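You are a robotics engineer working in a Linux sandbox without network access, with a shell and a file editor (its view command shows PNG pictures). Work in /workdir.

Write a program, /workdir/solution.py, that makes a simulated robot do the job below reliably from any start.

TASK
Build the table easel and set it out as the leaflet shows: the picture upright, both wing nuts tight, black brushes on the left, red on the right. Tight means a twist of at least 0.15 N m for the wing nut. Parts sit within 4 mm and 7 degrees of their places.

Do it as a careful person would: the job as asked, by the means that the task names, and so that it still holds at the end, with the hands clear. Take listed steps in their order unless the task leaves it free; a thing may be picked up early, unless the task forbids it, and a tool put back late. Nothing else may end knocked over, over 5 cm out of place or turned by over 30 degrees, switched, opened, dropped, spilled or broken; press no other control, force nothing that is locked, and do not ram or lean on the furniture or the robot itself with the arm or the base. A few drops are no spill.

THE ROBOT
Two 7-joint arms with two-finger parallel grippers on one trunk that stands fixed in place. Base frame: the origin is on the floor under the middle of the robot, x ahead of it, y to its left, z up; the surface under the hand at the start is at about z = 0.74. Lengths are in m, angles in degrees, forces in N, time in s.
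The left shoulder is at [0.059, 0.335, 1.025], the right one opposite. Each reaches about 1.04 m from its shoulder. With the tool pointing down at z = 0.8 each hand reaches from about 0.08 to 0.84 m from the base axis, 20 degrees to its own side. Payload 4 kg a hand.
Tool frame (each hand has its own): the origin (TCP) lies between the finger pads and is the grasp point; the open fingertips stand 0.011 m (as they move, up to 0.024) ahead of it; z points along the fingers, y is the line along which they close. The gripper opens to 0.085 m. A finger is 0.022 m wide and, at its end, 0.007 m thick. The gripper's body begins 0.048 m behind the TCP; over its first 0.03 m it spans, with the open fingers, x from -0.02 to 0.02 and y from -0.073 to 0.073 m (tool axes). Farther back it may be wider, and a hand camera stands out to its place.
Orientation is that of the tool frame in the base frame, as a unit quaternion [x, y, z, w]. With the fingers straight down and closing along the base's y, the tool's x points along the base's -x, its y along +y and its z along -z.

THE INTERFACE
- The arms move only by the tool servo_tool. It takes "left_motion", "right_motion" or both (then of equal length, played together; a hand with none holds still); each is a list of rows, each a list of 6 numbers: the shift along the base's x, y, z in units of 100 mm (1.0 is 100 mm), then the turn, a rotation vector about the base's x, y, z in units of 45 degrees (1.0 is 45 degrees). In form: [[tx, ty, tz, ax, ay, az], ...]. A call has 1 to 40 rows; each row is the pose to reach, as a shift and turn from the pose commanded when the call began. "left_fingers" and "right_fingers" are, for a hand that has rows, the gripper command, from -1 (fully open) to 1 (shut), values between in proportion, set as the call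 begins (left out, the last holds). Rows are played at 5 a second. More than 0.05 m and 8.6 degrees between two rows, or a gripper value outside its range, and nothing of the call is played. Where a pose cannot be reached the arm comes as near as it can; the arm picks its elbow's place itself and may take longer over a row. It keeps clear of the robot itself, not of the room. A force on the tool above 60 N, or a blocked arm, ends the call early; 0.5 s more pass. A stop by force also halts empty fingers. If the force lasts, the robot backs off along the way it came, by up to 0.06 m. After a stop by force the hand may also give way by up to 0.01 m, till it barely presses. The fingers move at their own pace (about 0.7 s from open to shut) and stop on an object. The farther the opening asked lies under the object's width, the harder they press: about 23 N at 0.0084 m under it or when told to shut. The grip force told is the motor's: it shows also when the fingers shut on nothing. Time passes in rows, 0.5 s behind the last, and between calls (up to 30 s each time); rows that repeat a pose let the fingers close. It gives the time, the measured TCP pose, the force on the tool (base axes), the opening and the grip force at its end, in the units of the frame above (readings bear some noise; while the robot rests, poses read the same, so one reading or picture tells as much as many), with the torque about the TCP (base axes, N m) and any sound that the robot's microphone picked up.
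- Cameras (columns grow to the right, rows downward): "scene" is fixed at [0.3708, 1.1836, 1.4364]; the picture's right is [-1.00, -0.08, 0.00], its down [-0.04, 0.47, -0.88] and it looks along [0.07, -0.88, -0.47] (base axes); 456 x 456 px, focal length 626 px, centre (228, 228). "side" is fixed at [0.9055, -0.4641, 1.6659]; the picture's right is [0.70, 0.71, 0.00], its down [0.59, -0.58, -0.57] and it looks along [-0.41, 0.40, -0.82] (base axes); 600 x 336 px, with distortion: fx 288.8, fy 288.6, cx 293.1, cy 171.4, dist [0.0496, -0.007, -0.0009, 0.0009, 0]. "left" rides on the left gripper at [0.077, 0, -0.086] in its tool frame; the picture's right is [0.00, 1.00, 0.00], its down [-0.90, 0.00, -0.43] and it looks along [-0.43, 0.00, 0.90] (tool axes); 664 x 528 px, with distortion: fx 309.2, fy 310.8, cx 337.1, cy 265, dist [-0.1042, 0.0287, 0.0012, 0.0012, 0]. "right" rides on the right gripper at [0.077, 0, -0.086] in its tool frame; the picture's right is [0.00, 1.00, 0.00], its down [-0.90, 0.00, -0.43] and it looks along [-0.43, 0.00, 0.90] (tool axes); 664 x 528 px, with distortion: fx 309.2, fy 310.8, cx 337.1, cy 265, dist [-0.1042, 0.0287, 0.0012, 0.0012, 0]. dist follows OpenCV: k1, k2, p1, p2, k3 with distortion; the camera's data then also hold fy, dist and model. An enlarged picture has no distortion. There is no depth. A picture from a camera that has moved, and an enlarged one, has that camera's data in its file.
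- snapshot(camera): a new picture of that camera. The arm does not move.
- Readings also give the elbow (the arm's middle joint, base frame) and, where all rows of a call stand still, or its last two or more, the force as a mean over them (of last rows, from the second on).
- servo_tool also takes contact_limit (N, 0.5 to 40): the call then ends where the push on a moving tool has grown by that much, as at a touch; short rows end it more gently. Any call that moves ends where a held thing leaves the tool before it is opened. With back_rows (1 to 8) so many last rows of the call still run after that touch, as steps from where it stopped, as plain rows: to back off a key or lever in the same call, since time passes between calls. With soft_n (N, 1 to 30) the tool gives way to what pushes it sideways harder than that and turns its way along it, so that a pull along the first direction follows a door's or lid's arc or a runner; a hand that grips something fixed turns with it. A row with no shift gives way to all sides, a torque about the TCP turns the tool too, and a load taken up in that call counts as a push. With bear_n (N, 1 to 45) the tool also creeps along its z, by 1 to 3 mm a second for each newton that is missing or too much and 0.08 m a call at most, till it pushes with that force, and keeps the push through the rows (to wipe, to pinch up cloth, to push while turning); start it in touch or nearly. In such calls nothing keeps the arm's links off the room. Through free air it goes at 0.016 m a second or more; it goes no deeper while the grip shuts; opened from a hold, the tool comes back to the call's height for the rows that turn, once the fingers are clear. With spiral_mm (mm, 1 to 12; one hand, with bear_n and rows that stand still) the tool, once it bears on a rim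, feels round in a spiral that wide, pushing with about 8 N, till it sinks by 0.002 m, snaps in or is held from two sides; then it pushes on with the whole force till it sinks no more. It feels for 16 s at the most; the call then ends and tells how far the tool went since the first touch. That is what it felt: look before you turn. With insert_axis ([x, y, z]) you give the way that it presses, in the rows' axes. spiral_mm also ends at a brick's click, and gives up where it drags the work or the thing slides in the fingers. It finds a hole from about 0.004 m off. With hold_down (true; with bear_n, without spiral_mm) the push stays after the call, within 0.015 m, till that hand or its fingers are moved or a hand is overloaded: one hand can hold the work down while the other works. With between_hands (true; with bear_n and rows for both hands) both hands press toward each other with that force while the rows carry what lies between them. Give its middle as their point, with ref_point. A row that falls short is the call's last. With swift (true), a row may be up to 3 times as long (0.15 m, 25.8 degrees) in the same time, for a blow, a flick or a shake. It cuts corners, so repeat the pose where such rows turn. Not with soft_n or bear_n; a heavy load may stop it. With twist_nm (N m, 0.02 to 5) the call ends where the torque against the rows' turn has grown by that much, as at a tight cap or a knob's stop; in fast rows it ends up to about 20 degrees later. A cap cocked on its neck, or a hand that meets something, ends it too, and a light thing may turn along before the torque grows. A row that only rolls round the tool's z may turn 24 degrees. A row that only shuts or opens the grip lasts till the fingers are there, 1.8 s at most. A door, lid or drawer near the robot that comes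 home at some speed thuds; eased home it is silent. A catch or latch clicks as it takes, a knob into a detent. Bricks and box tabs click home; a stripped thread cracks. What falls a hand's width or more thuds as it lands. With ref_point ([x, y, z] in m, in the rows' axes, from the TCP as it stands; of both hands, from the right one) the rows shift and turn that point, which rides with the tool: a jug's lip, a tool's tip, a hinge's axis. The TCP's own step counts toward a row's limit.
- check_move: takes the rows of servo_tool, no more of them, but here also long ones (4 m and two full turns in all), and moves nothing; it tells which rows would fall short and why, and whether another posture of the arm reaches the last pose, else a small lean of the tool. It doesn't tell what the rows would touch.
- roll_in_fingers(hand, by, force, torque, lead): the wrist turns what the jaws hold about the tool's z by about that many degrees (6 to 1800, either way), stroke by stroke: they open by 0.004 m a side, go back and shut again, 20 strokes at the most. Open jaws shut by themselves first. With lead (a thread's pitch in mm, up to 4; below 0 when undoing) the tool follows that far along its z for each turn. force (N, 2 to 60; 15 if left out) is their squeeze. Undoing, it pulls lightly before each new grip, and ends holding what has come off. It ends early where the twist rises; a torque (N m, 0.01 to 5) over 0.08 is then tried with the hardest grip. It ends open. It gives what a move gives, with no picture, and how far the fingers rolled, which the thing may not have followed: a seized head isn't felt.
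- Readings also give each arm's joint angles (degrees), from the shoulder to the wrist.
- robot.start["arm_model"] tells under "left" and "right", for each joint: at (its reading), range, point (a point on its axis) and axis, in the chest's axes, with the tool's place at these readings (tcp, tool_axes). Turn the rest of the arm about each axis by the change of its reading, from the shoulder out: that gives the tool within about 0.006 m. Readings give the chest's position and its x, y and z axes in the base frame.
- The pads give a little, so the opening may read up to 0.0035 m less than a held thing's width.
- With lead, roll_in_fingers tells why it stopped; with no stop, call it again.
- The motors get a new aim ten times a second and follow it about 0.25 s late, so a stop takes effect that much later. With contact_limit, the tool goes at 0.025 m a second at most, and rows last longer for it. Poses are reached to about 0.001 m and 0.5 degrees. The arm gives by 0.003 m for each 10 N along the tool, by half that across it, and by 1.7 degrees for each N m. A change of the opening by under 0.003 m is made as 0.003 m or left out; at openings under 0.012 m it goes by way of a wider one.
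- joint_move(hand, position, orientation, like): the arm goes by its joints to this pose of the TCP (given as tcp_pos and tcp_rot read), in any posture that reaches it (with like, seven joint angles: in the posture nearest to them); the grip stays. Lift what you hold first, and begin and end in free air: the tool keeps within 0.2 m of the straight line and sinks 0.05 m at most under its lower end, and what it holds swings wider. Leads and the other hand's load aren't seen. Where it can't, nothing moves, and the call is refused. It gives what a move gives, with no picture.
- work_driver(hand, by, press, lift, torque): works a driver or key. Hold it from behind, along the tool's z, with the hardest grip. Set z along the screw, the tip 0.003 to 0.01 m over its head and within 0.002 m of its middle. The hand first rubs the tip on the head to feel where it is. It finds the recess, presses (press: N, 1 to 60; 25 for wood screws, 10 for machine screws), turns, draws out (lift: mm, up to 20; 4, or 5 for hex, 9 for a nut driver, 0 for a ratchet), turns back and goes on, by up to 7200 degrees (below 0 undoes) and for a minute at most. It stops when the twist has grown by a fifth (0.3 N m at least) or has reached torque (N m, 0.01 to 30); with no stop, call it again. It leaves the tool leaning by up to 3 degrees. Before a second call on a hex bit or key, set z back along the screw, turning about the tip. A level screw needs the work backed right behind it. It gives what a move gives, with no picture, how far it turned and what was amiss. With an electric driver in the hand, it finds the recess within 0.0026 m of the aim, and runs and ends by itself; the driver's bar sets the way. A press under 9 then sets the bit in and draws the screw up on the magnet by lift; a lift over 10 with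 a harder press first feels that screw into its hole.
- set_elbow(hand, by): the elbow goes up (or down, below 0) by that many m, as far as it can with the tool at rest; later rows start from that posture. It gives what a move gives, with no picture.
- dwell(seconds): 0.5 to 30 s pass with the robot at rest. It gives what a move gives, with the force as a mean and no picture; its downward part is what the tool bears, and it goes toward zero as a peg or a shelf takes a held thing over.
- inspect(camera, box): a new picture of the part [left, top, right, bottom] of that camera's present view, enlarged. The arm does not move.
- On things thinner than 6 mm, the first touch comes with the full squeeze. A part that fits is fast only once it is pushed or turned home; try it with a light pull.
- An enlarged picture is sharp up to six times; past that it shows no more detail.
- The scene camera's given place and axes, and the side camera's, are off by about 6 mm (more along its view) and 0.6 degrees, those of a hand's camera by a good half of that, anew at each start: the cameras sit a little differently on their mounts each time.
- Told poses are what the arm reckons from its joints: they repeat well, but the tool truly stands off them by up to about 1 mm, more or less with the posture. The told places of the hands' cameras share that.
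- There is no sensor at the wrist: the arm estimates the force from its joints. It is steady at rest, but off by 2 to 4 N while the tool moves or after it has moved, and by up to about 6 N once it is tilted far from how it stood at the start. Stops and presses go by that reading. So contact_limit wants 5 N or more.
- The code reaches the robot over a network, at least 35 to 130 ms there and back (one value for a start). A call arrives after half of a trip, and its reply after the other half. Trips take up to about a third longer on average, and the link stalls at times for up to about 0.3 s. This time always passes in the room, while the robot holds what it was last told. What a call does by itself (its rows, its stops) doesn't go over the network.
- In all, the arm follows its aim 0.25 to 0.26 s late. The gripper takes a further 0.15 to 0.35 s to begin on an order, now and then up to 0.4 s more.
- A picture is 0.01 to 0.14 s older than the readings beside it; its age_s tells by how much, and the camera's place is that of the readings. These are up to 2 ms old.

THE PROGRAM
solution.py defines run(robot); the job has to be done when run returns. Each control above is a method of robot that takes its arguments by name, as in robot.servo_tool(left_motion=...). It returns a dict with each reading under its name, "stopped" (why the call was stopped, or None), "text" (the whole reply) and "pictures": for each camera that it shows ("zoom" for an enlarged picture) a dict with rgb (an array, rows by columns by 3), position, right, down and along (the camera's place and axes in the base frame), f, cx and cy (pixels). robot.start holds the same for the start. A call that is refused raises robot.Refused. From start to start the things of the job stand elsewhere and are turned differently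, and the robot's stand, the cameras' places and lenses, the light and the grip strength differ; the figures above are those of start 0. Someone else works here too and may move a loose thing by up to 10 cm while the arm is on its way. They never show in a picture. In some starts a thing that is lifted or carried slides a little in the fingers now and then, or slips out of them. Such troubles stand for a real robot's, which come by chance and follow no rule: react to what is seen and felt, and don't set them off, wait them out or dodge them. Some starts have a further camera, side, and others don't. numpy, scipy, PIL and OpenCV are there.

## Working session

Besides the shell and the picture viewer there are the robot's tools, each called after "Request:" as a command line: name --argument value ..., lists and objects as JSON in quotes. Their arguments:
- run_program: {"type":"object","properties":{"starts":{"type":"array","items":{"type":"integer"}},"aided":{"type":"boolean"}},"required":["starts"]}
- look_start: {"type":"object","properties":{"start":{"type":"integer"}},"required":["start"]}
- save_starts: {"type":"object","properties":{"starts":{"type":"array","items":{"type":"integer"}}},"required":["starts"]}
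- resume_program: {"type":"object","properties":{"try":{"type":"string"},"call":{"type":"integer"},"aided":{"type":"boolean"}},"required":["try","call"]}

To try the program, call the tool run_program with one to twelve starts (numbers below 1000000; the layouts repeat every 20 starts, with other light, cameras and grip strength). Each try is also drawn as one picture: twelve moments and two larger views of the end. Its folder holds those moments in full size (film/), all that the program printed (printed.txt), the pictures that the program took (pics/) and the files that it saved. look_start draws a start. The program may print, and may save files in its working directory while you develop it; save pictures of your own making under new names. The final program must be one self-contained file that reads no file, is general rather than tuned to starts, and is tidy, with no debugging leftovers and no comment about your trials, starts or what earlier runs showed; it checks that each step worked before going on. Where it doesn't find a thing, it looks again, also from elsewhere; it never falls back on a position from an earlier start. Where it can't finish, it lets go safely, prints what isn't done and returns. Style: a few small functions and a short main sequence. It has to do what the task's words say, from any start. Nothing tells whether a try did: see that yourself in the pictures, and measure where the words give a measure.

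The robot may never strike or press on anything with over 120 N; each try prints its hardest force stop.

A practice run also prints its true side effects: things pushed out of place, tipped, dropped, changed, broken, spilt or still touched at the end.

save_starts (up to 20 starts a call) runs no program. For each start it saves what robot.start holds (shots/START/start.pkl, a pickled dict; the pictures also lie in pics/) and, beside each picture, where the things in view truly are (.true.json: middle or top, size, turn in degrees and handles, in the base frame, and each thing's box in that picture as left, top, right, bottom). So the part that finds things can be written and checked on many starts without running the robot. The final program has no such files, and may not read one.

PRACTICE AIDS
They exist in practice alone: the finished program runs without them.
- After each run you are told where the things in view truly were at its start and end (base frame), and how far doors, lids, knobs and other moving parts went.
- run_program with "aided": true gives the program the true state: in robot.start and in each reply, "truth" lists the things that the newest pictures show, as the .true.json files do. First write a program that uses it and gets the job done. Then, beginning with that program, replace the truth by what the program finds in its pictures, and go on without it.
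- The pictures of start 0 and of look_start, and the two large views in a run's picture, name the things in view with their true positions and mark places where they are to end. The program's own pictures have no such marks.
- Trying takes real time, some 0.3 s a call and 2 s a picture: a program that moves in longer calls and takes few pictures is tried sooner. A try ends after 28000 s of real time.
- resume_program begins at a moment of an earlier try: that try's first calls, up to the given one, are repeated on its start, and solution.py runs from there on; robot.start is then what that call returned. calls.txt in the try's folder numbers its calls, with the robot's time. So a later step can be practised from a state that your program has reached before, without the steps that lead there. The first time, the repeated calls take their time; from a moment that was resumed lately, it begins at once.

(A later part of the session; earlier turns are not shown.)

```bash
cd /workdir; ls dev; wc -l dev/*.py; cat dev/a_geometry.py dev/b_view.py
```

```text
a_geometry.py
b_view.py
build.sh
c_kin.py
d_parts.py
devtail.py
dim_base.py
dim_left.py
dim_right.py
e_hand.py
f_survey.py
g_grips.py
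grip.pkl
h_handling.py
kin.py
lib0.py
log.sh
m1.py
main.py
mont.py
mounts0.pkl
plantest.py
show.py
survey0.pkl
tools.py
  227 dev/a_geometry.py
  176 dev/b_view.py
   98 dev/c_kin.py
  150 dev/d_parts.py
   71 dev/devtail.py
   26 dev/dim_base.py
   33 dev/dim_left.py
   31 dev/dim_right.py
  230 dev/e_hand.py
  122 dev/f_survey.py
  115 dev/g_grips.py
  245 dev/h_handling.py
   16 dev/kin.py
   49 dev/lib0.py
   17 dev/m1.py
   20 dev/main.py
   14 dev/mont.py
   28 dev/plantest.py
   21 dev/show.py
  107 dev/tools.py
 1796 total
import functools
import itertools

import cv2
import numpy as np
from scipy.spatial.transform import Rotation

# ----------------------------------------------------------------------------------------------
# Poses: 4 x 4 matrices. Lengths in m, angles in degrees.
# ----------------------------------------------------------------------------------------------
MM = 0.001
X, Y, Z = np.eye(3)
inv = np.linalg.inv
NO_BOXES = np.zeros((0, 4, 4))      # a box is the matrix that maps the cube from -1 to 1 onto it


def shift(x=0.0, y=0.0, z=0.0):
    pose = np.eye(4)
    pose[:3, 3] = x, y, z
    return pose


def turn(vector):
    pose = np.eye(4)
    pose[:3, :3] = cv2.Rodrigues(np.radians(np.asarray(vector, float)))[0]
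    return pose


def rx(angle):
    return turn(X * angle)


def ry(angle):
    return turn(Y * angle)


def rz(angle):
    return turn(Z * angle)


def nudge(six):
    """A small pose from three shifts in mm and three turns in degrees."""
    pose = turn(six[3:])
    pose[:3, 3] = np.asarray(six[:3]) * MM
    return pose


def place_of(pose):
    return pose[:3, 3].copy()


def turn_of(pose):
    return Rotation.from_matrix(pose[:3, :3]).as_rotvec(degrees=True)


def yaw_of(pose):
    return np.degrees(np.arctan2(pose[1, 0] - pose[0, 1], pose[0, 0] + pose[1, 1]))


def apart(a, b):
    """Distance and angle between two poses."""
    return np.linalg.norm(a[:3, 3] - b[:3, 3]), np.linalg.norm(turn_of(inv(a) @ b))


def moved(pose, by):
    """The pose shifted along the base frame's axes."""
    return shift(*by) @ pose


def line(a, b, step, angle=8.0):
    """Poses on the straight way from a to b, b included, no farther apart than a step and an angle."""
    distance, twist = apart(a, b)
    count = int(max(1, np.ceil(distance / step - 1e-6), np.ceil(twist / angle - 1e-6)))
    way, axis = place_of(b) - place_of(a), turn_of(inv(a) @ b)
    return [moved(a, way * part) @ turn(axis * part) for part in np.arange(1, count + 1) / count]


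def path_through(poses, step, angle=8.0):
    return [poses[0]] + [pose for a, b in zip(poses, poses[1:]) for pose in line(a, b, step, angle)]


def pointing(yaw, tilt):
    """The tool pointing down, its camera toward the robot, then leant to the camera's side and turned."""
    return rz(yaw) @ ry(180 - tilt)


def carry(pose, points):
    return np.asarray(points) @ pose[:3, :3].T + pose[:3, 3]


def around(pose, radius):
    return carry(pose, radius * np.r_[np.eye(3), -np.eye(3)])


def unit(vectors):
    vectors = np.asarray(vectors, float)
    return vectors / np.maximum(np.linalg.norm(vectors, axis=-1, keepdims=True), 1e-12)


def wrap(angle):
    return (angle + 180.0) % 360.0 - 180.0


class Shape:
    """A part as the cameras and the planner know it, given in mm: sharp edges, rods and solid boxes."""

    def __init__(self, pitch=4.0):
        self.pitch = pitch
        self.edges = np.zeros((0, 4, 3))    # point, tangent, and the normals of the two faces that meet there
        self.soft = np.zeros(0, bool)       # rounded edges, which show only as an outline
        self.rods = []
        self.boxes = NO_BOXES

    def edge(self, a, b, face, other=None, frame=np.eye(4), count=None):
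        a, b = np.array(a, float), np.array(b, float)
        count = count or int(np.clip(np.linalg.norm(b - a) / self.pitch, 3, 24))
        points = (a + np.outer((np.arange(count) + 1) / (count + 1), b - a)) * MM
        return self._add(points, unit(b - a), face, face if other is None else other, frame)

    def outline(self, corners, face=Z, frame=np.eye(4), count=None):
        for a, b in zip(corners, list(corners[1:]) + [corners[0]]):
            self.edge(a, b, face, frame=frame, count=count)
        return self

    def square(self, x, y, z, side, frame=np.eye(4)):
        h = side / 2
        corners = [(x - h, y - h, z), (x + h, y - h, z), (x + h, y + h, z), (x - h, y + h, z)]
        return self.outline(corners, frame=frame, count=7)

    def ring(self, x, y, z, radius, face=Z, frame=np.eye(4), count=20, wall=False, soft=False):
        angle = (np.arange(count) + 0.5) * 2 * np.pi / count
        out = np.c_[np.cos(angle), np.sin(angle), 0 * angle]
        return self._add((out * radius + (x, y, z)) * MM, np.cross(Z, out), face, out if wall or soft else face, frame, soft)

    def rod(self, a, b, radius, end_radius=None, count=10):
        steps = (np.arange(count) + 0.5) / count
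        a, b = np.array(a, float), np.array(b, float)
        radii = radius + steps * ((end_radius or radius) - radius)
        self.rods.append(((a + np.outer(steps, b - a)) * MM, unit(b - a), radii * MM))
        return self

    def solid(self, low, high, frame=np.eye(4)):
        low, high = np.array(low, float) * MM, np.array(high, float) * MM
        self.boxes = np.concatenate([self.boxes, [frame @ shift(*(low + high) / 2) @ np.diag([*(high - low) / 2, 1])]])
        return self

    def block(self, low, high, frame=np.eye(4), foot=False):
        """A solid box with its edges; those of its underside only with foot."""
        ends = np.array([low, high], float)
        for along in range(3):
            i, j = (along + 1) % 3, (along + 2) % 3
            for side_i, side_j in ((0, 0), (0, 1), (1, 0), (1, 1)):
                a = ends[0].copy()
                a[i], a[j] = ends[side_i, i], ends[side_j, j]
                b = a.copy()
                b[along] = ends[1, along]
                if foot or b[2] > ends[0, 2]:
                    faces = np.eye(3)[i] * (2 * side_i - 1), np.eye(3)[j] * (2 * side_j - 1)
                    self.edge(a, b, *faces, frame=frame)
        return self.solid(low, high, frame)

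    def include(self, other, frame):
        """Takes in another shape that stands at that pose."""
        self._add(*other.edges.transpose(1, 0, 2), frame, other.soft)
        self.rods += [(carry(frame, middles), frame[:3, :3] @ axis, radii) for middles, axis, radii in other.rods]
        self.boxes = np.concatenate([self.boxes, frame @ other.boxes])
        return self

    def within(self, radius):
        """Leaves out the edges and rods that are farther than that from the origin."""
        near = np.linalg.norm(self.edges[:, 0], axis=1) < radius
        self.edges, self.soft = self.edges[near], self.soft[near]
        self.rods = [rod for rod in self.rods if np.linalg.norm(rod[0], axis=1).min() < radius]
        return self

    def _add(self, points, tangent, face, other, frame, soft=False):
        rows = np.stack([np.broadcast_to(v, points.shape) for v in (points, tangent, face, other)], 1)
        rows = rows @ frame[:3, :3].T
        rows[:, 0] += frame[:3, 3]
        self.edges = np.concatenate([self.edges, rows])
        self.soft = np.concatenate([self.soft, np.broadcast_to(soft, len(rows))])
        return self

    def contour(self, eye):
        """Points and tangents of the edges and rod outlines, and which of them face an eye at that place."""
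        points, tangents = [self.edges[:, 0]], [self.edges[:, 1]]
        sight = unit(eye - points[0])
        faces = np.einsum('ij,ikj->ik', sight, self.edges[:, 2:]) > 0.08
        facing = [faces.any(axis=1) & ~(self.soft & faces.all(axis=1))]
        for middles, axis, radii in self.rods:
            sight = eye - middles
            sight -= np.outer(sight @ axis, axis)
            sine = np.minimum(radii / np.maximum(np.linalg.norm(sight, axis=1), 1e-9), 1)[:, None]
            for side in (-1, 1):
                out = unit(sight) * sine + side * np.cross(axis, unit(sight)) * np.sqrt(1 - sine ** 2)
                points.append(middles + out * radii[:, None])
                tangents.append(np.broadcast_to(axis, middles.shape))
                facing.append(sine[:, 0] < 0.5)
        return np.concatenate(points), np.concatenate(tangents), np.concatenate(facing)


def corners_of(boxes):
    cube = np.array([(x, y, z, 1) for x in (-1, 1) for y in (-1, 1) for z in (-1, 1)])
    return np.einsum('mij,nj->mni', boxes[:, :3], cube).reshape(-1, 3)


def hidden(eye, points, boxes):
    """Which of the points lie behind one of the boxes, seen from the eye."""
    local = inv(boxes)
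    start = (local[:, :3, :3] @ eye + local[:, :3, 3])[:, :, None]
    way = local[:, :3, :3] @ (points - eye).T
    way[np.abs(way) < 1e-9] = 1e-9
    half = 1 - 0.3 * MM / np.linalg.norm(boxes[:, :3, :3], axis=1)[:, :, None]
    middle, width = -start / way, half / np.abs(way)
    enter, leave = (middle - width).max(axis=1), (middle + width).min(axis=1)
    return ((enter < leave) & (enter > 0) & (enter < 0.995)).any(axis=0)


def clearance(some, others, enough=0.03):
    """The least gap between two sets of boxes, below 0 where they overlap, and no more than enough."""
    reach = [np.abs(boxes[:, :3, :3]).sum(axis=2) for boxes in (some, others)]
    between = others[None, :, :3, 3] - some[:, None, :3, 3]
    i, j = np.nonzero((np.abs(between) < reach[0][:, None] + reach[1][None] + enough).all(axis=2))
    a, b = some[i, :3, :3].transpose(0, 2, 1), others[j, :3, :3].transpose(0, 2, 1)
    axes = unit(np.concatenate([a, b, np.cross(a[:, :, None], b[:, None]).reshape(-1, 9, 3) + 1e-11], axis=1))
    widths = np.abs(axes @ np.concatenate([a, b], axis=1).transpose(0, 2, 1)).sum(axis=2)
    return (np.abs(np.einsum('nkj,nj->nk', axes, between[i, j])) - widths).max(axis=1).min(initial=enough)
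# ----------------------------------------------------------------------------------------------
# Pictures, and fitting shapes to the edges in them
# ----------------------------------------------------------------------------------------------
class View:
    """A picture with its lens. mount holds the correction of its camera's told pose."""

    def __init__(self, picture, mount, screens=NO_BOXES):
        self.rgb = np.asarray(picture['rgb'])
        self.size = self.rgb.shape[1::-1]
        self.focal = np.array([picture['f'], picture.get('fy', picture['f'])])
        self.centre = np.array([picture['cx'], picture['cy']]) - 0.5
        self.dist = np.array(picture.get('dist', np.zeros(5)), float)
        self.told = shift(*picture['position'])
        axes = np.array([picture[key] for key in ('right', 'down', 'along')], float).T
        self.told[:3, :3] = Rotation.from_matrix(axes).as_matrix()
        self.mount = mount
        self.screens = screens
        self.tone = cv2.GaussianBlur(np.log(self.rgb.astype(np.float32) + 25), (0, 0), 0.8)

    @property
    def pose(self):
        return self.told @ nudge(self.mount)

    def project(self, points):
        """Pixels of points of the base frame; far outside the picture for those behind the camera."""
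        local = carry(inv(self.pose), points)
        depth = np.maximum(local[..., 2], 1e-3)
        x, y = np.clip(local[..., 0] / depth, -2, 2), np.clip(local[..., 1] / depth, -2, 2)
        k1, k2, p1, p2, k3 = self.dist
        r2 = x * x + y * y
        gain = 1 + r2 * (k1 + r2 * (k2 + r2 * k3))
        bent = (x * gain + 2 * p1 * x * y + p2 * (r2 + 2 * x * x), y * gain + p1 * (r2 + 2 * y * y) + 2 * p2 * x * y)
        return np.stack(bent, -1) * self.focal + self.centre

    def rays(self, pixels):
        lens = np.array([[self.focal[0], 0, self.centre[0]], [0, self.focal[1], self.centre[1]], [0, 0, 1]])
        flat = cv2.undistortPoints(np.array(pixels, float).reshape(-1, 1, 2), lens, self.dist)[:, 0]
        return unit(np.c_[flat, np.ones(len(flat))] @ self.pose[:3, :3].T)

    def inside(self, pixels, border=3):
        return np.all((pixels >= border) & (pixels < np.array(self.size) - 1 - border), axis=-1)

    def sample(self, image, pixels):
        """The image's values at an array of pixels of two or three dimensions."""
        grid = np.asarray(pixels, np.float32)
        grid = grid[None] if grid.ndim == 2 else grid
        values = cv2.remap(image, grid[..., 0], grid[..., 1], cv2.INTER_LINEAR, borderMode=cv2.BORDER_REPLICATE)
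        return values[0] if np.ndim(pixels) == 2 else values

    def contour(self, shape, pose, screens=NO_BOXES):
        """The shape's edge points that this view shows: points and tangents in the shape's frame."""
        eye = place_of(self.pose)
        points, tangents, facing = shape.contour(carry(inv(pose), eye))
        world = carry(pose, points)
        index = np.flatnonzero(facing & self.inside(self.project(world)))
        index = index[~hidden(eye, world[index], np.concatenate([pose @ shape.boxes, self.screens, screens]))]
        return points[index], tangents[index]

    def trace(self, pose, points, tangents):
        """Pixels of edge points, the edges' normals in the picture, and the pixels that a mm makes there."""
        pixels = self.project(carry(pose, points))
        along = unit(self.project(carry(pose, points + 0.2 * MM * tangents)) - pixels)
        scale = self.focal[0] * MM / np.linalg.norm(carry(pose, points) - place_of(self.pose), axis=-1)
        return pixels, along[..., ::-1] * (1, -1), scale

    def find_edges(self, pixels, normals, reach):
        """Looks along each normal for the edge that is strongest and near: its offset in pixels and its strength."""
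        span = int(np.ceil(np.max(reach, initial=2))) + 2
        steps = np.arange(-span, span + 0.1, 0.5)
        line = pixels[:, None] + steps[None, :, None] * normals[:, None]
        along = (normals[:, ::-1] * (1, -1))[:, None]
        profile = sum(self.sample(self.tone, line + k * along) for k in (-1.5, 0, 1.5)) / 3
        slope = np.linalg.norm(profile[:, 4:] - profile[:, :-4], axis=2)
        steps = steps[3:-3]
        left, middle, right = slope[:, :-2], slope[:, 1:-1], slope[:, 2:]
        peak = (middle >= left) & (middle > right) & (np.abs(steps) <= reach[:, None])
        merit = peak * np.minimum(middle, 0.35) * np.exp(-0.5 * (steps / (0.7 * reach[:, None])) ** 2)
        best = np.arange(len(pixels)), merit.argmax(axis=1)
        bend = np.minimum(left[best] - 2 * middle[best] + right[best], -1e-6)
        offset = steps[best[1]] + np.clip(0.25 * (left[best] - right[best]) / bend, -0.5, 0.5)
        return offset, middle[best] * peak[best]

    def contrast(self, shape, pose, changes, blur, screens=NO_BOXES):
        """How well the picture's edges, give or take blur mm, suit the shape at each pose @ change."""
        points, tangents = self.contour(shape, pose, screens)
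        if len(points) < 8:
            return np.zeros(len(changes))
        pick = np.unique(np.linspace(0, len(points) - 1, 160).astype(int))
        ends = np.stack([points[pick], points[pick] + MM * tangents[pick]])
        gap = max(1.0, blur * np.median(self.trace(pose, points, tangents)[2]))
        scores = []
        for some in np.array_split(pose @ changes, len(changes) // 2000 + 1):
            pixels, ahead = self.project(np.einsum('mij,enj->emni', some[:, :3, :3], ends) + some[:, None, :3, 3])
            across = unit(ahead - pixels)[..., ::-1] * (gap, -gap)
            step = np.linalg.norm(self.sample(self.tone, pixels + across) - self.sample(self.tone, pixels - across), axis=2)
            scores.append((np.minimum(step, 0.45) * self.inside(pixels)).mean(axis=1))
        return np.concatenate(scores) / 0.45


def grid(*ranges):
    """Small poses: every mix of the six ranges (half width, step), as for nudge; None leaves one out."""
    axes = [np.arange(-r[0], r[0] + 1e-6, r[1]) if r else [0.0] for r in ranges + (None,) * (6 - len(ranges))]
    mixes = np.stack(np.meshgrid(*axes), -1).reshape(-1, 6)
    poses = np.tile(np.eye(4), (len(mixes), 1, 1))
    poses[:, :3, :3] = Rotation.from_rotvec(mixes[:, 3:], degrees=True).as_matrix()
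    poses[:, :3, 3] = mixes[:, :3] * MM
    return poses


def candidates(views, shape, pose, changes, blur, screens=NO_BOXES, count=3):
    """The few distinct poses among pose @ changes that suit the views best, each with a score from 0 to 1."""
    scores = np.mean([view.contrast(shape, pose, changes, blur, screens) for view in views], axis=0)
    corners = np.einsum('mij,nj->mni', changes[:, :3], np.c_[corners_of(shape.boxes[:2]), np.ones(8 * len(shape.boxes[:2]))])
    found = []
    while len(found) < count and scores.max() >= 0:
        best = scores.argmax()
        found.append((pose @ changes[best], scores[best]))
        scores[np.linalg.norm(corners - corners[best], axis=2).max(axis=1) < 2.5 * blur * MM] = -1
    return found


def search(views, shape, pose, changes, blur, screens=NO_BOXES):
    return candidates(views, shape, pose, changes, blur, screens, 1)[0]


def edge_errors(view, shape, pose, reach, screens):
    """How far the picture's edges lie off the shape's, in mm, and how that changes with its pose, the camera's and its size."""
    points, tangents = view.contour(shape, pose, screens)
    if len(points) < 2:
        return np.zeros(0), np.zeros((0, 13)), np.zeros(0), np.zeros(0, bool)
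    pixels, normals, scale = view.trace(pose, points, tangents)
    offset, strength = view.find_edges(pixels, normals, np.maximum(reach * scale, 2))
    steps = [nudge(step) for step in 0.01 * np.eye(6)]
    poses = [pose @ step for step in steps] + [view.pose @ inv(step) @ inv(view.pose) @ pose for step in steps]
    middle, growth = points.mean(axis=0), 1 + 0.01 * MM / np.linalg.norm(points.std(axis=0))
    poses.append(pose @ shift(*middle) @ np.diag([growth, growth, growth, 1]) @ shift(*-middle))
    slopes = np.stack([((view.project(carry(other, points)) - pixels) * normals).sum(axis=1) for other in poses], 1)
    return offset / scale, 100 * slopes / scale[:, None], np.hypot(0.12, 0.3 / scale), strength > 0.05


def refine(views, shape, pose, spread, reaches=(3, 2, 1, 0.7), screens=NO_BOXES, fingers=None):
    """Fits the pose to the views' edges; spread is how far off it may be, in mm and degrees, as for nudge.

    Given the shape of the fingers in the views, it fits the mount that they share too. Gives the pose and
    the share of the shape's edges that the views bear out."""
    spread = np.maximum(np.r_[spread, np.repeat((3, 0.5), 3) * bool(fingers), 0.2], 1e-3)
    total, support = np.zeros(13), 0.0
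    for reach in reaches:
        found = [edge_errors(view, shape, pose @ nudge(total[:6]), reach, screens) for view in views]
        for view in views if fingers else ():
            found.append(edge_errors(view, fingers, view.told @ inv(CAMERA), reach, NO_BOXES))
            found[-1][1][:, [0, 1, 2, 3, 4, 5, 12]] = 0
        errors, slopes, noise, seen = map(np.concatenate, zip(*found))
        if len(errors) < 6:
            return pose, 0.0
        trust = seen / noise ** 2 * min(1, 60 * len(views) / len(errors))
        step = np.zeros(13)
        for width in [0.7] * 3 + [0.3] * 5:
            weights = trust / (1 + ((errors - slopes @ step) / np.maximum(width * reach, 1.5 * noise)) ** 2) ** 2
            step = np.linalg.solve(slopes.T @ (slopes * weights[:, None]) + np.diag(spread ** -2),
                                   slopes.T @ (weights * errors) - total / spread ** 2)
        total[:12] += step[:12]
        if fingers:
            views[0].mount += step[6:12]
        support = np.mean(seen & (np.abs(errors - slopes @ step) < 0.25 + 1.5 * noise))
    return pose @ nudge(total[:6]), support


def relocate(views, shape, pose, spread, changes, screens=NO_BOXES):
    """Like refine, but it also tries whether the shape has made one of the changes."""
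    near = refine(views, shape, pose, spread, screens=screens)
    if near[1] > 0.88:
        return near
    far = max((refine(views, shape, other, spread, (2, 1, 0.7), screens)
               for other, _ in candidates(views, shape, pose, changes, 1.2, screens)), key=lambda fit: fit[1])
    return far if far[1] > near[1] + 0.08 else near
```

```bash
cd /workdir; cat dev/c_kin.py dev/d_parts.py
```

```text
# ----------------------------------------------------------------------------------------------
# The arm's joints
# ----------------------------------------------------------------------------------------------
WRIST = 0.3095      # how far the wrist lies behind the TCP
JOINT_STIFFNESS = np.array([900, 600, 600, 600, 500, 500, 500])     # N m a radian
EASY_RANGE = np.array([(-125, -60, -135, 2, -175, -10, -175), (125, 126, 135, 145, 175, 117, 175)])


class Chain:
    """Kinematics of one arm, worked for many postures at once."""

    def __init__(self, start, side):
        model = start['arm_model'][side]
        chest = shift(*start['chest position'])
        chest[:3, :3] = np.array(start['chest axes']).T
        self.at = np.array(model['at'])
        self.low, self.high = np.array(model['range']).T
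        self.low, self.high = np.maximum(self.low, EASY_RANGE[0]), np.minimum(self.high, EASY_RANGE[1])
        self.points = carry(chest, model['point'])
        self.axes = unit(np.array(model['axis']) @ chest[:3, :3].T)
        self.tool = chest @ shift(*model['tcp'])
        self.tool[:3, :3] = Rotation.from_matrix(chest[:3, :3] @ np.array(model['tool_axes']).T).as_matrix()
        self.column = self.points[1] - np.outer((0, 0.08, 0.16), Z)
        self.avoid = self.column * (1, -1, 1)       # points along the other arm
        spread = np.random.default_rng(0).uniform(-1, 1, (48, 7))
        self.seeds = (0, 30, 0, 80, 0, 60, 0) + spread * (70, 20, 90, 25, 130, 25, 170)

    def forward(self, postures):
        """The tool's poses, and the joints' places and axes."""
        angles = np.radians(np.atleast_2d(postures) - self.at)
        poses = np.tile(np.eye(4), (len(angles), 1, 1))
        places, axes = [], []
        for point, axis, angle in zip(self.points, self.axes, angles.T):
            places.append(poses[:, :3, :3] @ point + poses[:, :3, 3])
            axes.append(poses[:, :3, :3] @ axis)
            skew = np.cross(np.eye(3), axis)
            turned = np.eye(3) + np.sin(angle)[:, None, None] * skew + (1 - np.cos(angle))[:, None, None] * (skew @ skew)
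            poses[:, :3, :3] = poses[:, :3, :3] @ turned
            poses[:, :3, 3] = places[-1] - poses[:, :3, :3] @ point
        return poses @ self.tool, np.stack(places, 1), np.stack(axes, 1)

    def solve(self, goal, postures, rounds=14):
        """Each posture moved as little as need be to bring the tool to the goal, and whether that worked."""
        postures = np.array(postures, float)
        for _ in range(rounds):
            poses, places, axes = self.forward(postures)
            twist = Rotation.from_matrix(goal[:3, :3] @ poses[:, :3, :3].transpose(0, 2, 1)).as_rotvec()
            error = np.c_[goal[:3, 3] - poses[:, :3, 3], 0.3 * twist]
            if np.abs(error).max() < 0.1 * MM:
                break
            jacobian = np.concatenate([np.cross(axes, poses[:, None, :3, 3] - places), 0.3 * axes], 2)
            square = jacobian.transpose(0, 2, 1) @ jacobian + 1e-4 * np.eye(6)
            step = np.degrees(jacobian @ np.linalg.solve(square, error[..., None]))[..., 0]
            postures += step / np.maximum(1, np.abs(step).max(axis=1, keepdims=True) / 35)
        return postures, np.linalg.norm(error, axis=1) < 1 * MM

    def give(self, posture, force):
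        """How far a force on the tool pushes it aside, as the joints yield."""
        pose, places, axes = (values[0] for values in self.forward(posture))
        levers = np.cross(axes, place_of(pose) - places)
        return (levers @ force / JOINT_STIFFNESS) @ levers

    def limbs(self, postures):
        """Points along the arm from the shoulder to the gripper; the sixth is the elbow."""
        places = self.forward(postures)[1][:, [1, 3, 5, 6]]
        steps = [np.linspace(places[:, k], places[:, k + 1], count, endpoint=False) for k, count in enumerate((5, 4, 2))]
        return np.concatenate(steps + [places[None, :, 3]]).transpose(1, 0, 2)

    def strain(self, postures):
        """A cost for postures: joints near their ends, an elbow that is low or swung inward, the other arm near."""
        room = np.minimum(postures - self.low, self.high - postures)
        limbs = self.limbs(postures)
        inward = (self.points[0, 1] - limbs[:, 5, 1]) * np.sign(self.points[0, 1])
        gap = np.linalg.norm(limbs[:, :, None] - self.avoid, axis=3).min(axis=(1, 2))
        excess = np.c_[2 - room / 12, (1.3 - limbs[:, 5, 2]) / 0.14, (inward - 0.1) / 0.12, (0.19 - gap) / 0.04]
        return (np.maximum(0, excess) ** 2).sum(axis=1) + np.where((room.min(axis=1) < 4) | (gap < 0.125), np.inf, 0)

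    def track(self, postures, poses):
        """Where postures end up as the tool is servoed through the poses, and the most strain on the way."""
        postures = np.array(postures, float, ndmin=2)
        worst = np.zeros(len(postures))
        for pose in poses:
            going = np.isfinite(worst)
            if going.any():
                postures[going], reached = self.solve(pose, postures[going])
                worst[going] = np.where(reached, np.maximum(worst[going], self.strain(postures[going])), np.inf)
        return postures, worst

    def may_reach(self, poses):
        """A quick test: is the wrist neither too near to the shoulder nor too far from it?"""
        distances = np.linalg.norm(np.array([carry(pose, -WRIST * Z) for pose in poses]) - self.points[1], axis=1)
        return 0.25 < distances.min() and distances.max() < 0.735

    def best_posture(self, poses, near):
        """The posture at the first pose from which the tool goes through the others most easily, and its cost."""
        first = wrap(self.solve(poses[0], np.vstack([near, self.seeds]), rounds=22)[0])
        cost = self.track(first, path_through(poses, 0.1, 20))[1] + np.abs(first - near) @ (3, 3, 2, 2, 1, 1, 1) / 500
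        return first[cost.argmin()], cost.min()


# ----------------------------------------------------------------------------------------------
# The kit, in mm. Each part's frame has x away from the robot, y to the left and z up as it is laid out.
# ----------------------------------------------------------------------------------------------
SIDES = {'right': -1, 'left': 1}
SOCKETS = shift(0.0572, 0, 0.055) @ ry(11)      # the top of the leaning block, in the base's frame
FOOT = SOCKETS @ shift(z=-0.030)                # midway between the feet of the uprights
CAMERA = shift(0.077, 0, -0.086) @ turn([-19.93, -19.93, 88.4])
FULL_OPENING = 0.0853


def at(x=0.0, y=0.0, z=0.0):
    """A shift given in mm."""
    return shift(x * MM, y * MM, z * MM)


def base_shape():
    shape = Shape(8).block((-100, -150, 0), (100, 150, 18.4)).block((-21, -85, -40), (21, 85, 0), SOCKETS)
    for side in (-1, 1):
        shape.square(0, 60 * side, 0, 18.6, SOCKETS)
        shape.block((0, 128.2 * side - 14, 18), (90, 128.2 * side + 14, 53.6))
        shape.ring(18, 128.2 * side, 53.6, 5.4, count=12).ring(72, 128.2 * side, 53.6, 5.4, count=12)
        shape.ring(-62.2, 112.2 * side, 27.8, 22.7).ring(-62.2, 112.2 * side, 27.8, 26)
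        for yaw in range(0, 360, 45):
            shape.solid((23.5, -9, 18), (24.5, 9, 27.5), at(-62.2, 112.2 * side) @ rz(yaw))
        for low, high in (((24, 20), (28, 56)), ((-28, 20), (-24, 56)), ((-28, 56), (28, 60))):
            shape.block((*low, 18.4), (*high, 24), at(-64.2) @ rz(90 - 90 * side), foot=True)
    return shape


def tray_shape(front, holder_x, holder_size):
    shape = Shape(10).solid((front, -115, 0), (front + 300, 115, 6))
    for inset in (0, 5):
        x0, x1, y = front + inset, front + 300 - inset, 115 - inset
        shape.outline([(x0, -y, 9.6), (x1, -y, 9.6), (x1, y, 9.6), (x0, y, 9.6)])
    for x in (front, front + 295):
        shape.solid((x, -115, 0), (x + 5, 115, 10))
    for y in (-115, 110):
        shape.solid((front, y, 0), (front + 300, y + 5, 10))
    width, length, height = holder_size
    return shape.block((holder_x - width / 2, -length / 2, 6), (holder_x + width / 2, length / 2, height))


def wood_tray_shape():
    shape = tray_shape(-165, 108, (32.8, 168, 32.5))
    for x in (40, 62):
        shape.solid((x, -62, 6), (x + 8, -38, 25.5)).solid((x, 38, 6), (x + 8, 62, 25.5))
    return shape


def small_tray_shape():
    shape = tray_shape(-156, 117, (30, 200, 37.5))
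    return shape.solid((-60, 18, 6), (-36, 32, 23)).solid((-60, 68, 6), (-36, 82, 23))


def upright_shape():
    shape = Shape(8).block((-9, -9, 0), (9, 9, 201), foot=True).solid((-7, -7, 201), (7, 7, 205))
    shape.ring(0, 0, 0, 3.1, frame=at(-9, 0, 50) @ ry(-90), count=12)
    return shape.ring(0, 0, 225, 2.9, count=12, soft=True).rod((0, 0, 207), (0, 0, 224), 2.9, count=6).solid((-2, -2, 205), (2, 2, 226))


def peg_shape():
    shape = Shape().rod((-13, 0, 0), (-1, 0, 0), 7).rod((5, 0, 0), (22, 0, 0), 3).solid((-16, -5, -5), (0, 5, 5))
    shape.ring(0, 0, -0.2, 7, frame=ry(90), soft=True).ring(0, 0, 15.45, 6.6, frame=ry(-90), soft=True)
    return shape.ring(0, 0, 25.2, 2.5, frame=ry(90), count=16, soft=True).solid((0, -2, -2), (25, 2, 2))


def slider_shape(length, thickness, lip):
    """The ledge or the clamp bar: a slat with two square holes and a lip along its front."""
    shape = Shape(6).block((-24, -length / 2, 0), (24, length / 2, thickness), foot=True)
    shape.block((-24, -length / 2, lip[0]), (-20, length / 2, lip[1]))
    return shape.square(7, 60, thickness, 19.2).square(7, -60, thickness, 19.2)


def rail_shape():
    return Shape(6).block((-12, -80, 0), (12, 80, 10), foot=True).ring(0, 60, 10, 3.66).ring(0, -60, 10, 3.66)


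def nut_shape():
    shape = Shape(2).rod((0, 0, 1), (0, 0, 8), 7, count=5).solid((-4.5, -4.5, 0), (4.5, 4.5, 9))
    shape.ring(0, 0, 0, 6.9, face=-Z, wall=True).ring(0, 0, 9, 6.9, wall=True).ring(0, 0, 9, 2.7, count=8)
    wing = np.array([(7, 2), (13, 5), (16, 15.3), (15.3, 17.2), (13, 18.1), (10, 18), (8.2, 16.5), (5.8, 9)])
    for side in (rz(0), rz(180)):
        shape.solid((-2, 8.5, 6), (2, 13.5, 17), side)
        for a, b in zip(wing, wing[1:]):
            count = int(np.ceil(np.linalg.norm(b - a) / 1.5))
            shape.edge((2, *a), (2, *b), X, frame=side, count=count).edge((-2, *a), (-2, *b), -X, frame=side, count=count)
    return shape


def pot_shape():
    shape = Shape().ring(0, 0, 42, 22, count=36).ring(0, 0, 42, 20, count=36).rod((0, 0, 4), (0, 0, 38), 22)
    for yaw in (0, 45, 90, 135):
        shape.solid((-20, -8.4, 0), (20, 8.4, 41), rz(yaw))
    return shape


def brush_shape():
    shape = Shape().rod((0, 0, 4), (0, 0, 35), 4.0, 4.46, count=8).rod((0, 0, 35), (0, 0, 60), 4.46, 4.8, count=6)
    shape.rod((0, 0, 60), (0, 0, 85), 4.8, 5.3, count=6).rod((0, 0, 85), (0, 0, 110), 5.3, 4.9, count=6)
    return shape.solid((-3, -3, 0), (3, 3, 168))


SHAPES = {
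    'base': base_shape(), 'wood tray': wood_tray_shape(), 'small tray': small_tray_shape(),
    'upright': upright_shape(), 'peg': peg_shape(), 'ledge': slider_shape(190, 16, (16, 23)),
    'picture': Shape(6).block((-6, -74, 0), (6, 74, 105), foot=True), 'clamp bar': slider_shape(170, 14.2, (-7, 0)),
    'head rail': rail_shape(), 'washer': Shape().ring(0, 0, 2, 9, count=32).ring(0, 0, 2, 3.4).solid((-6, -6, 0), (6, 6, 2)),
    'nut': nut_shape(), 'palette': Shape(5).block((-23, -55, 0), (23, 55, 16), foot=True), 'pot': pot_shape(),
    'brush': brush_shape(),
}

# Where the parts are packed, in their tray's frame.
PACKED = {
    'wood tray': [('upright', at(108, -60, 6)), ('upright', at(108, 60, 6)), ('ledge', at(0, 0, 6)),
                  ('picture', at(55, 0, 6)), ('clamp bar', at(-65, 0, 14.4)), ('head rail', at(-128, 0, 13))],
    'small tray': [('peg', at(-62, 75, 21)), ('peg', at(-62, 25, 21)), ('washer', at(-61, -25, 15)),
                   ('washer', at(-61, -75, 15)), ('palette', at(0, 0, 6))]
                  + [('brush', at(117, y, 6)) for y in (75, 25, -25, -75)],
}


def finger_tip(opening):
    """How far the fingertips stand ahead of the TCP, in mm."""
    return np.sqrt(57 ** 2 - (opening / MM / 2 - 5) ** 2) - 32.7


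@functools.lru_cache(maxsize=None)
def gripper_boxes(opening):
    """The gripper, its camera and the wrist in the tool's frame."""
    half, tip, shape = opening / MM / 2, finger_tip(opening), Shape()
    lean = np.degrees(np.arcsin((half - 5) / 57))
    for side in (rz(0), rz(180)):
        shape.solid((-11, half, tip - 38), (11, half + 7.3, tip), side)
        shape.solid((-8, half + 7, tip - 38), (8, half + 13.5, tip - 5), side)
        shape.solid((-14, half + 3, tip - 58), (14, half + 31, tip - 39), side)
        shape.solid((-19.5, -6, -6), (19.5, 6, 62), side @ at(0, 12.7, -77) @ rx(-lean))
        shape.solid((-14, -7, -48), (14, 8, 0), side @ at(0, half + 26, tip - 49) @ rx(36 - 0.85 * lean))
    shape.solid((-20, -37, -92), (20, 37, -48)).solid((-55, -20, -128), (-20, 20, -78)).solid((63, -22, -122), (100, 22, -80))
    shape.solid((-38, -38, -150), (38, 38, -90)).solid((-45, -45, -345), (45, 45, -150))
    return shape.solid((45, -47, -185), (75, 47, -150)).boxes


def pad_shape(opening):
    half, tip = opening / MM / 2, finger_tip(opening)
    shape = Shape(4)
    for side in (rz(0), rz(180)):
        shape.block((-11.3, half, tip - 37), (11.3, half + 7.1, tip - 0.2), side, foot=True)
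    return shape
```

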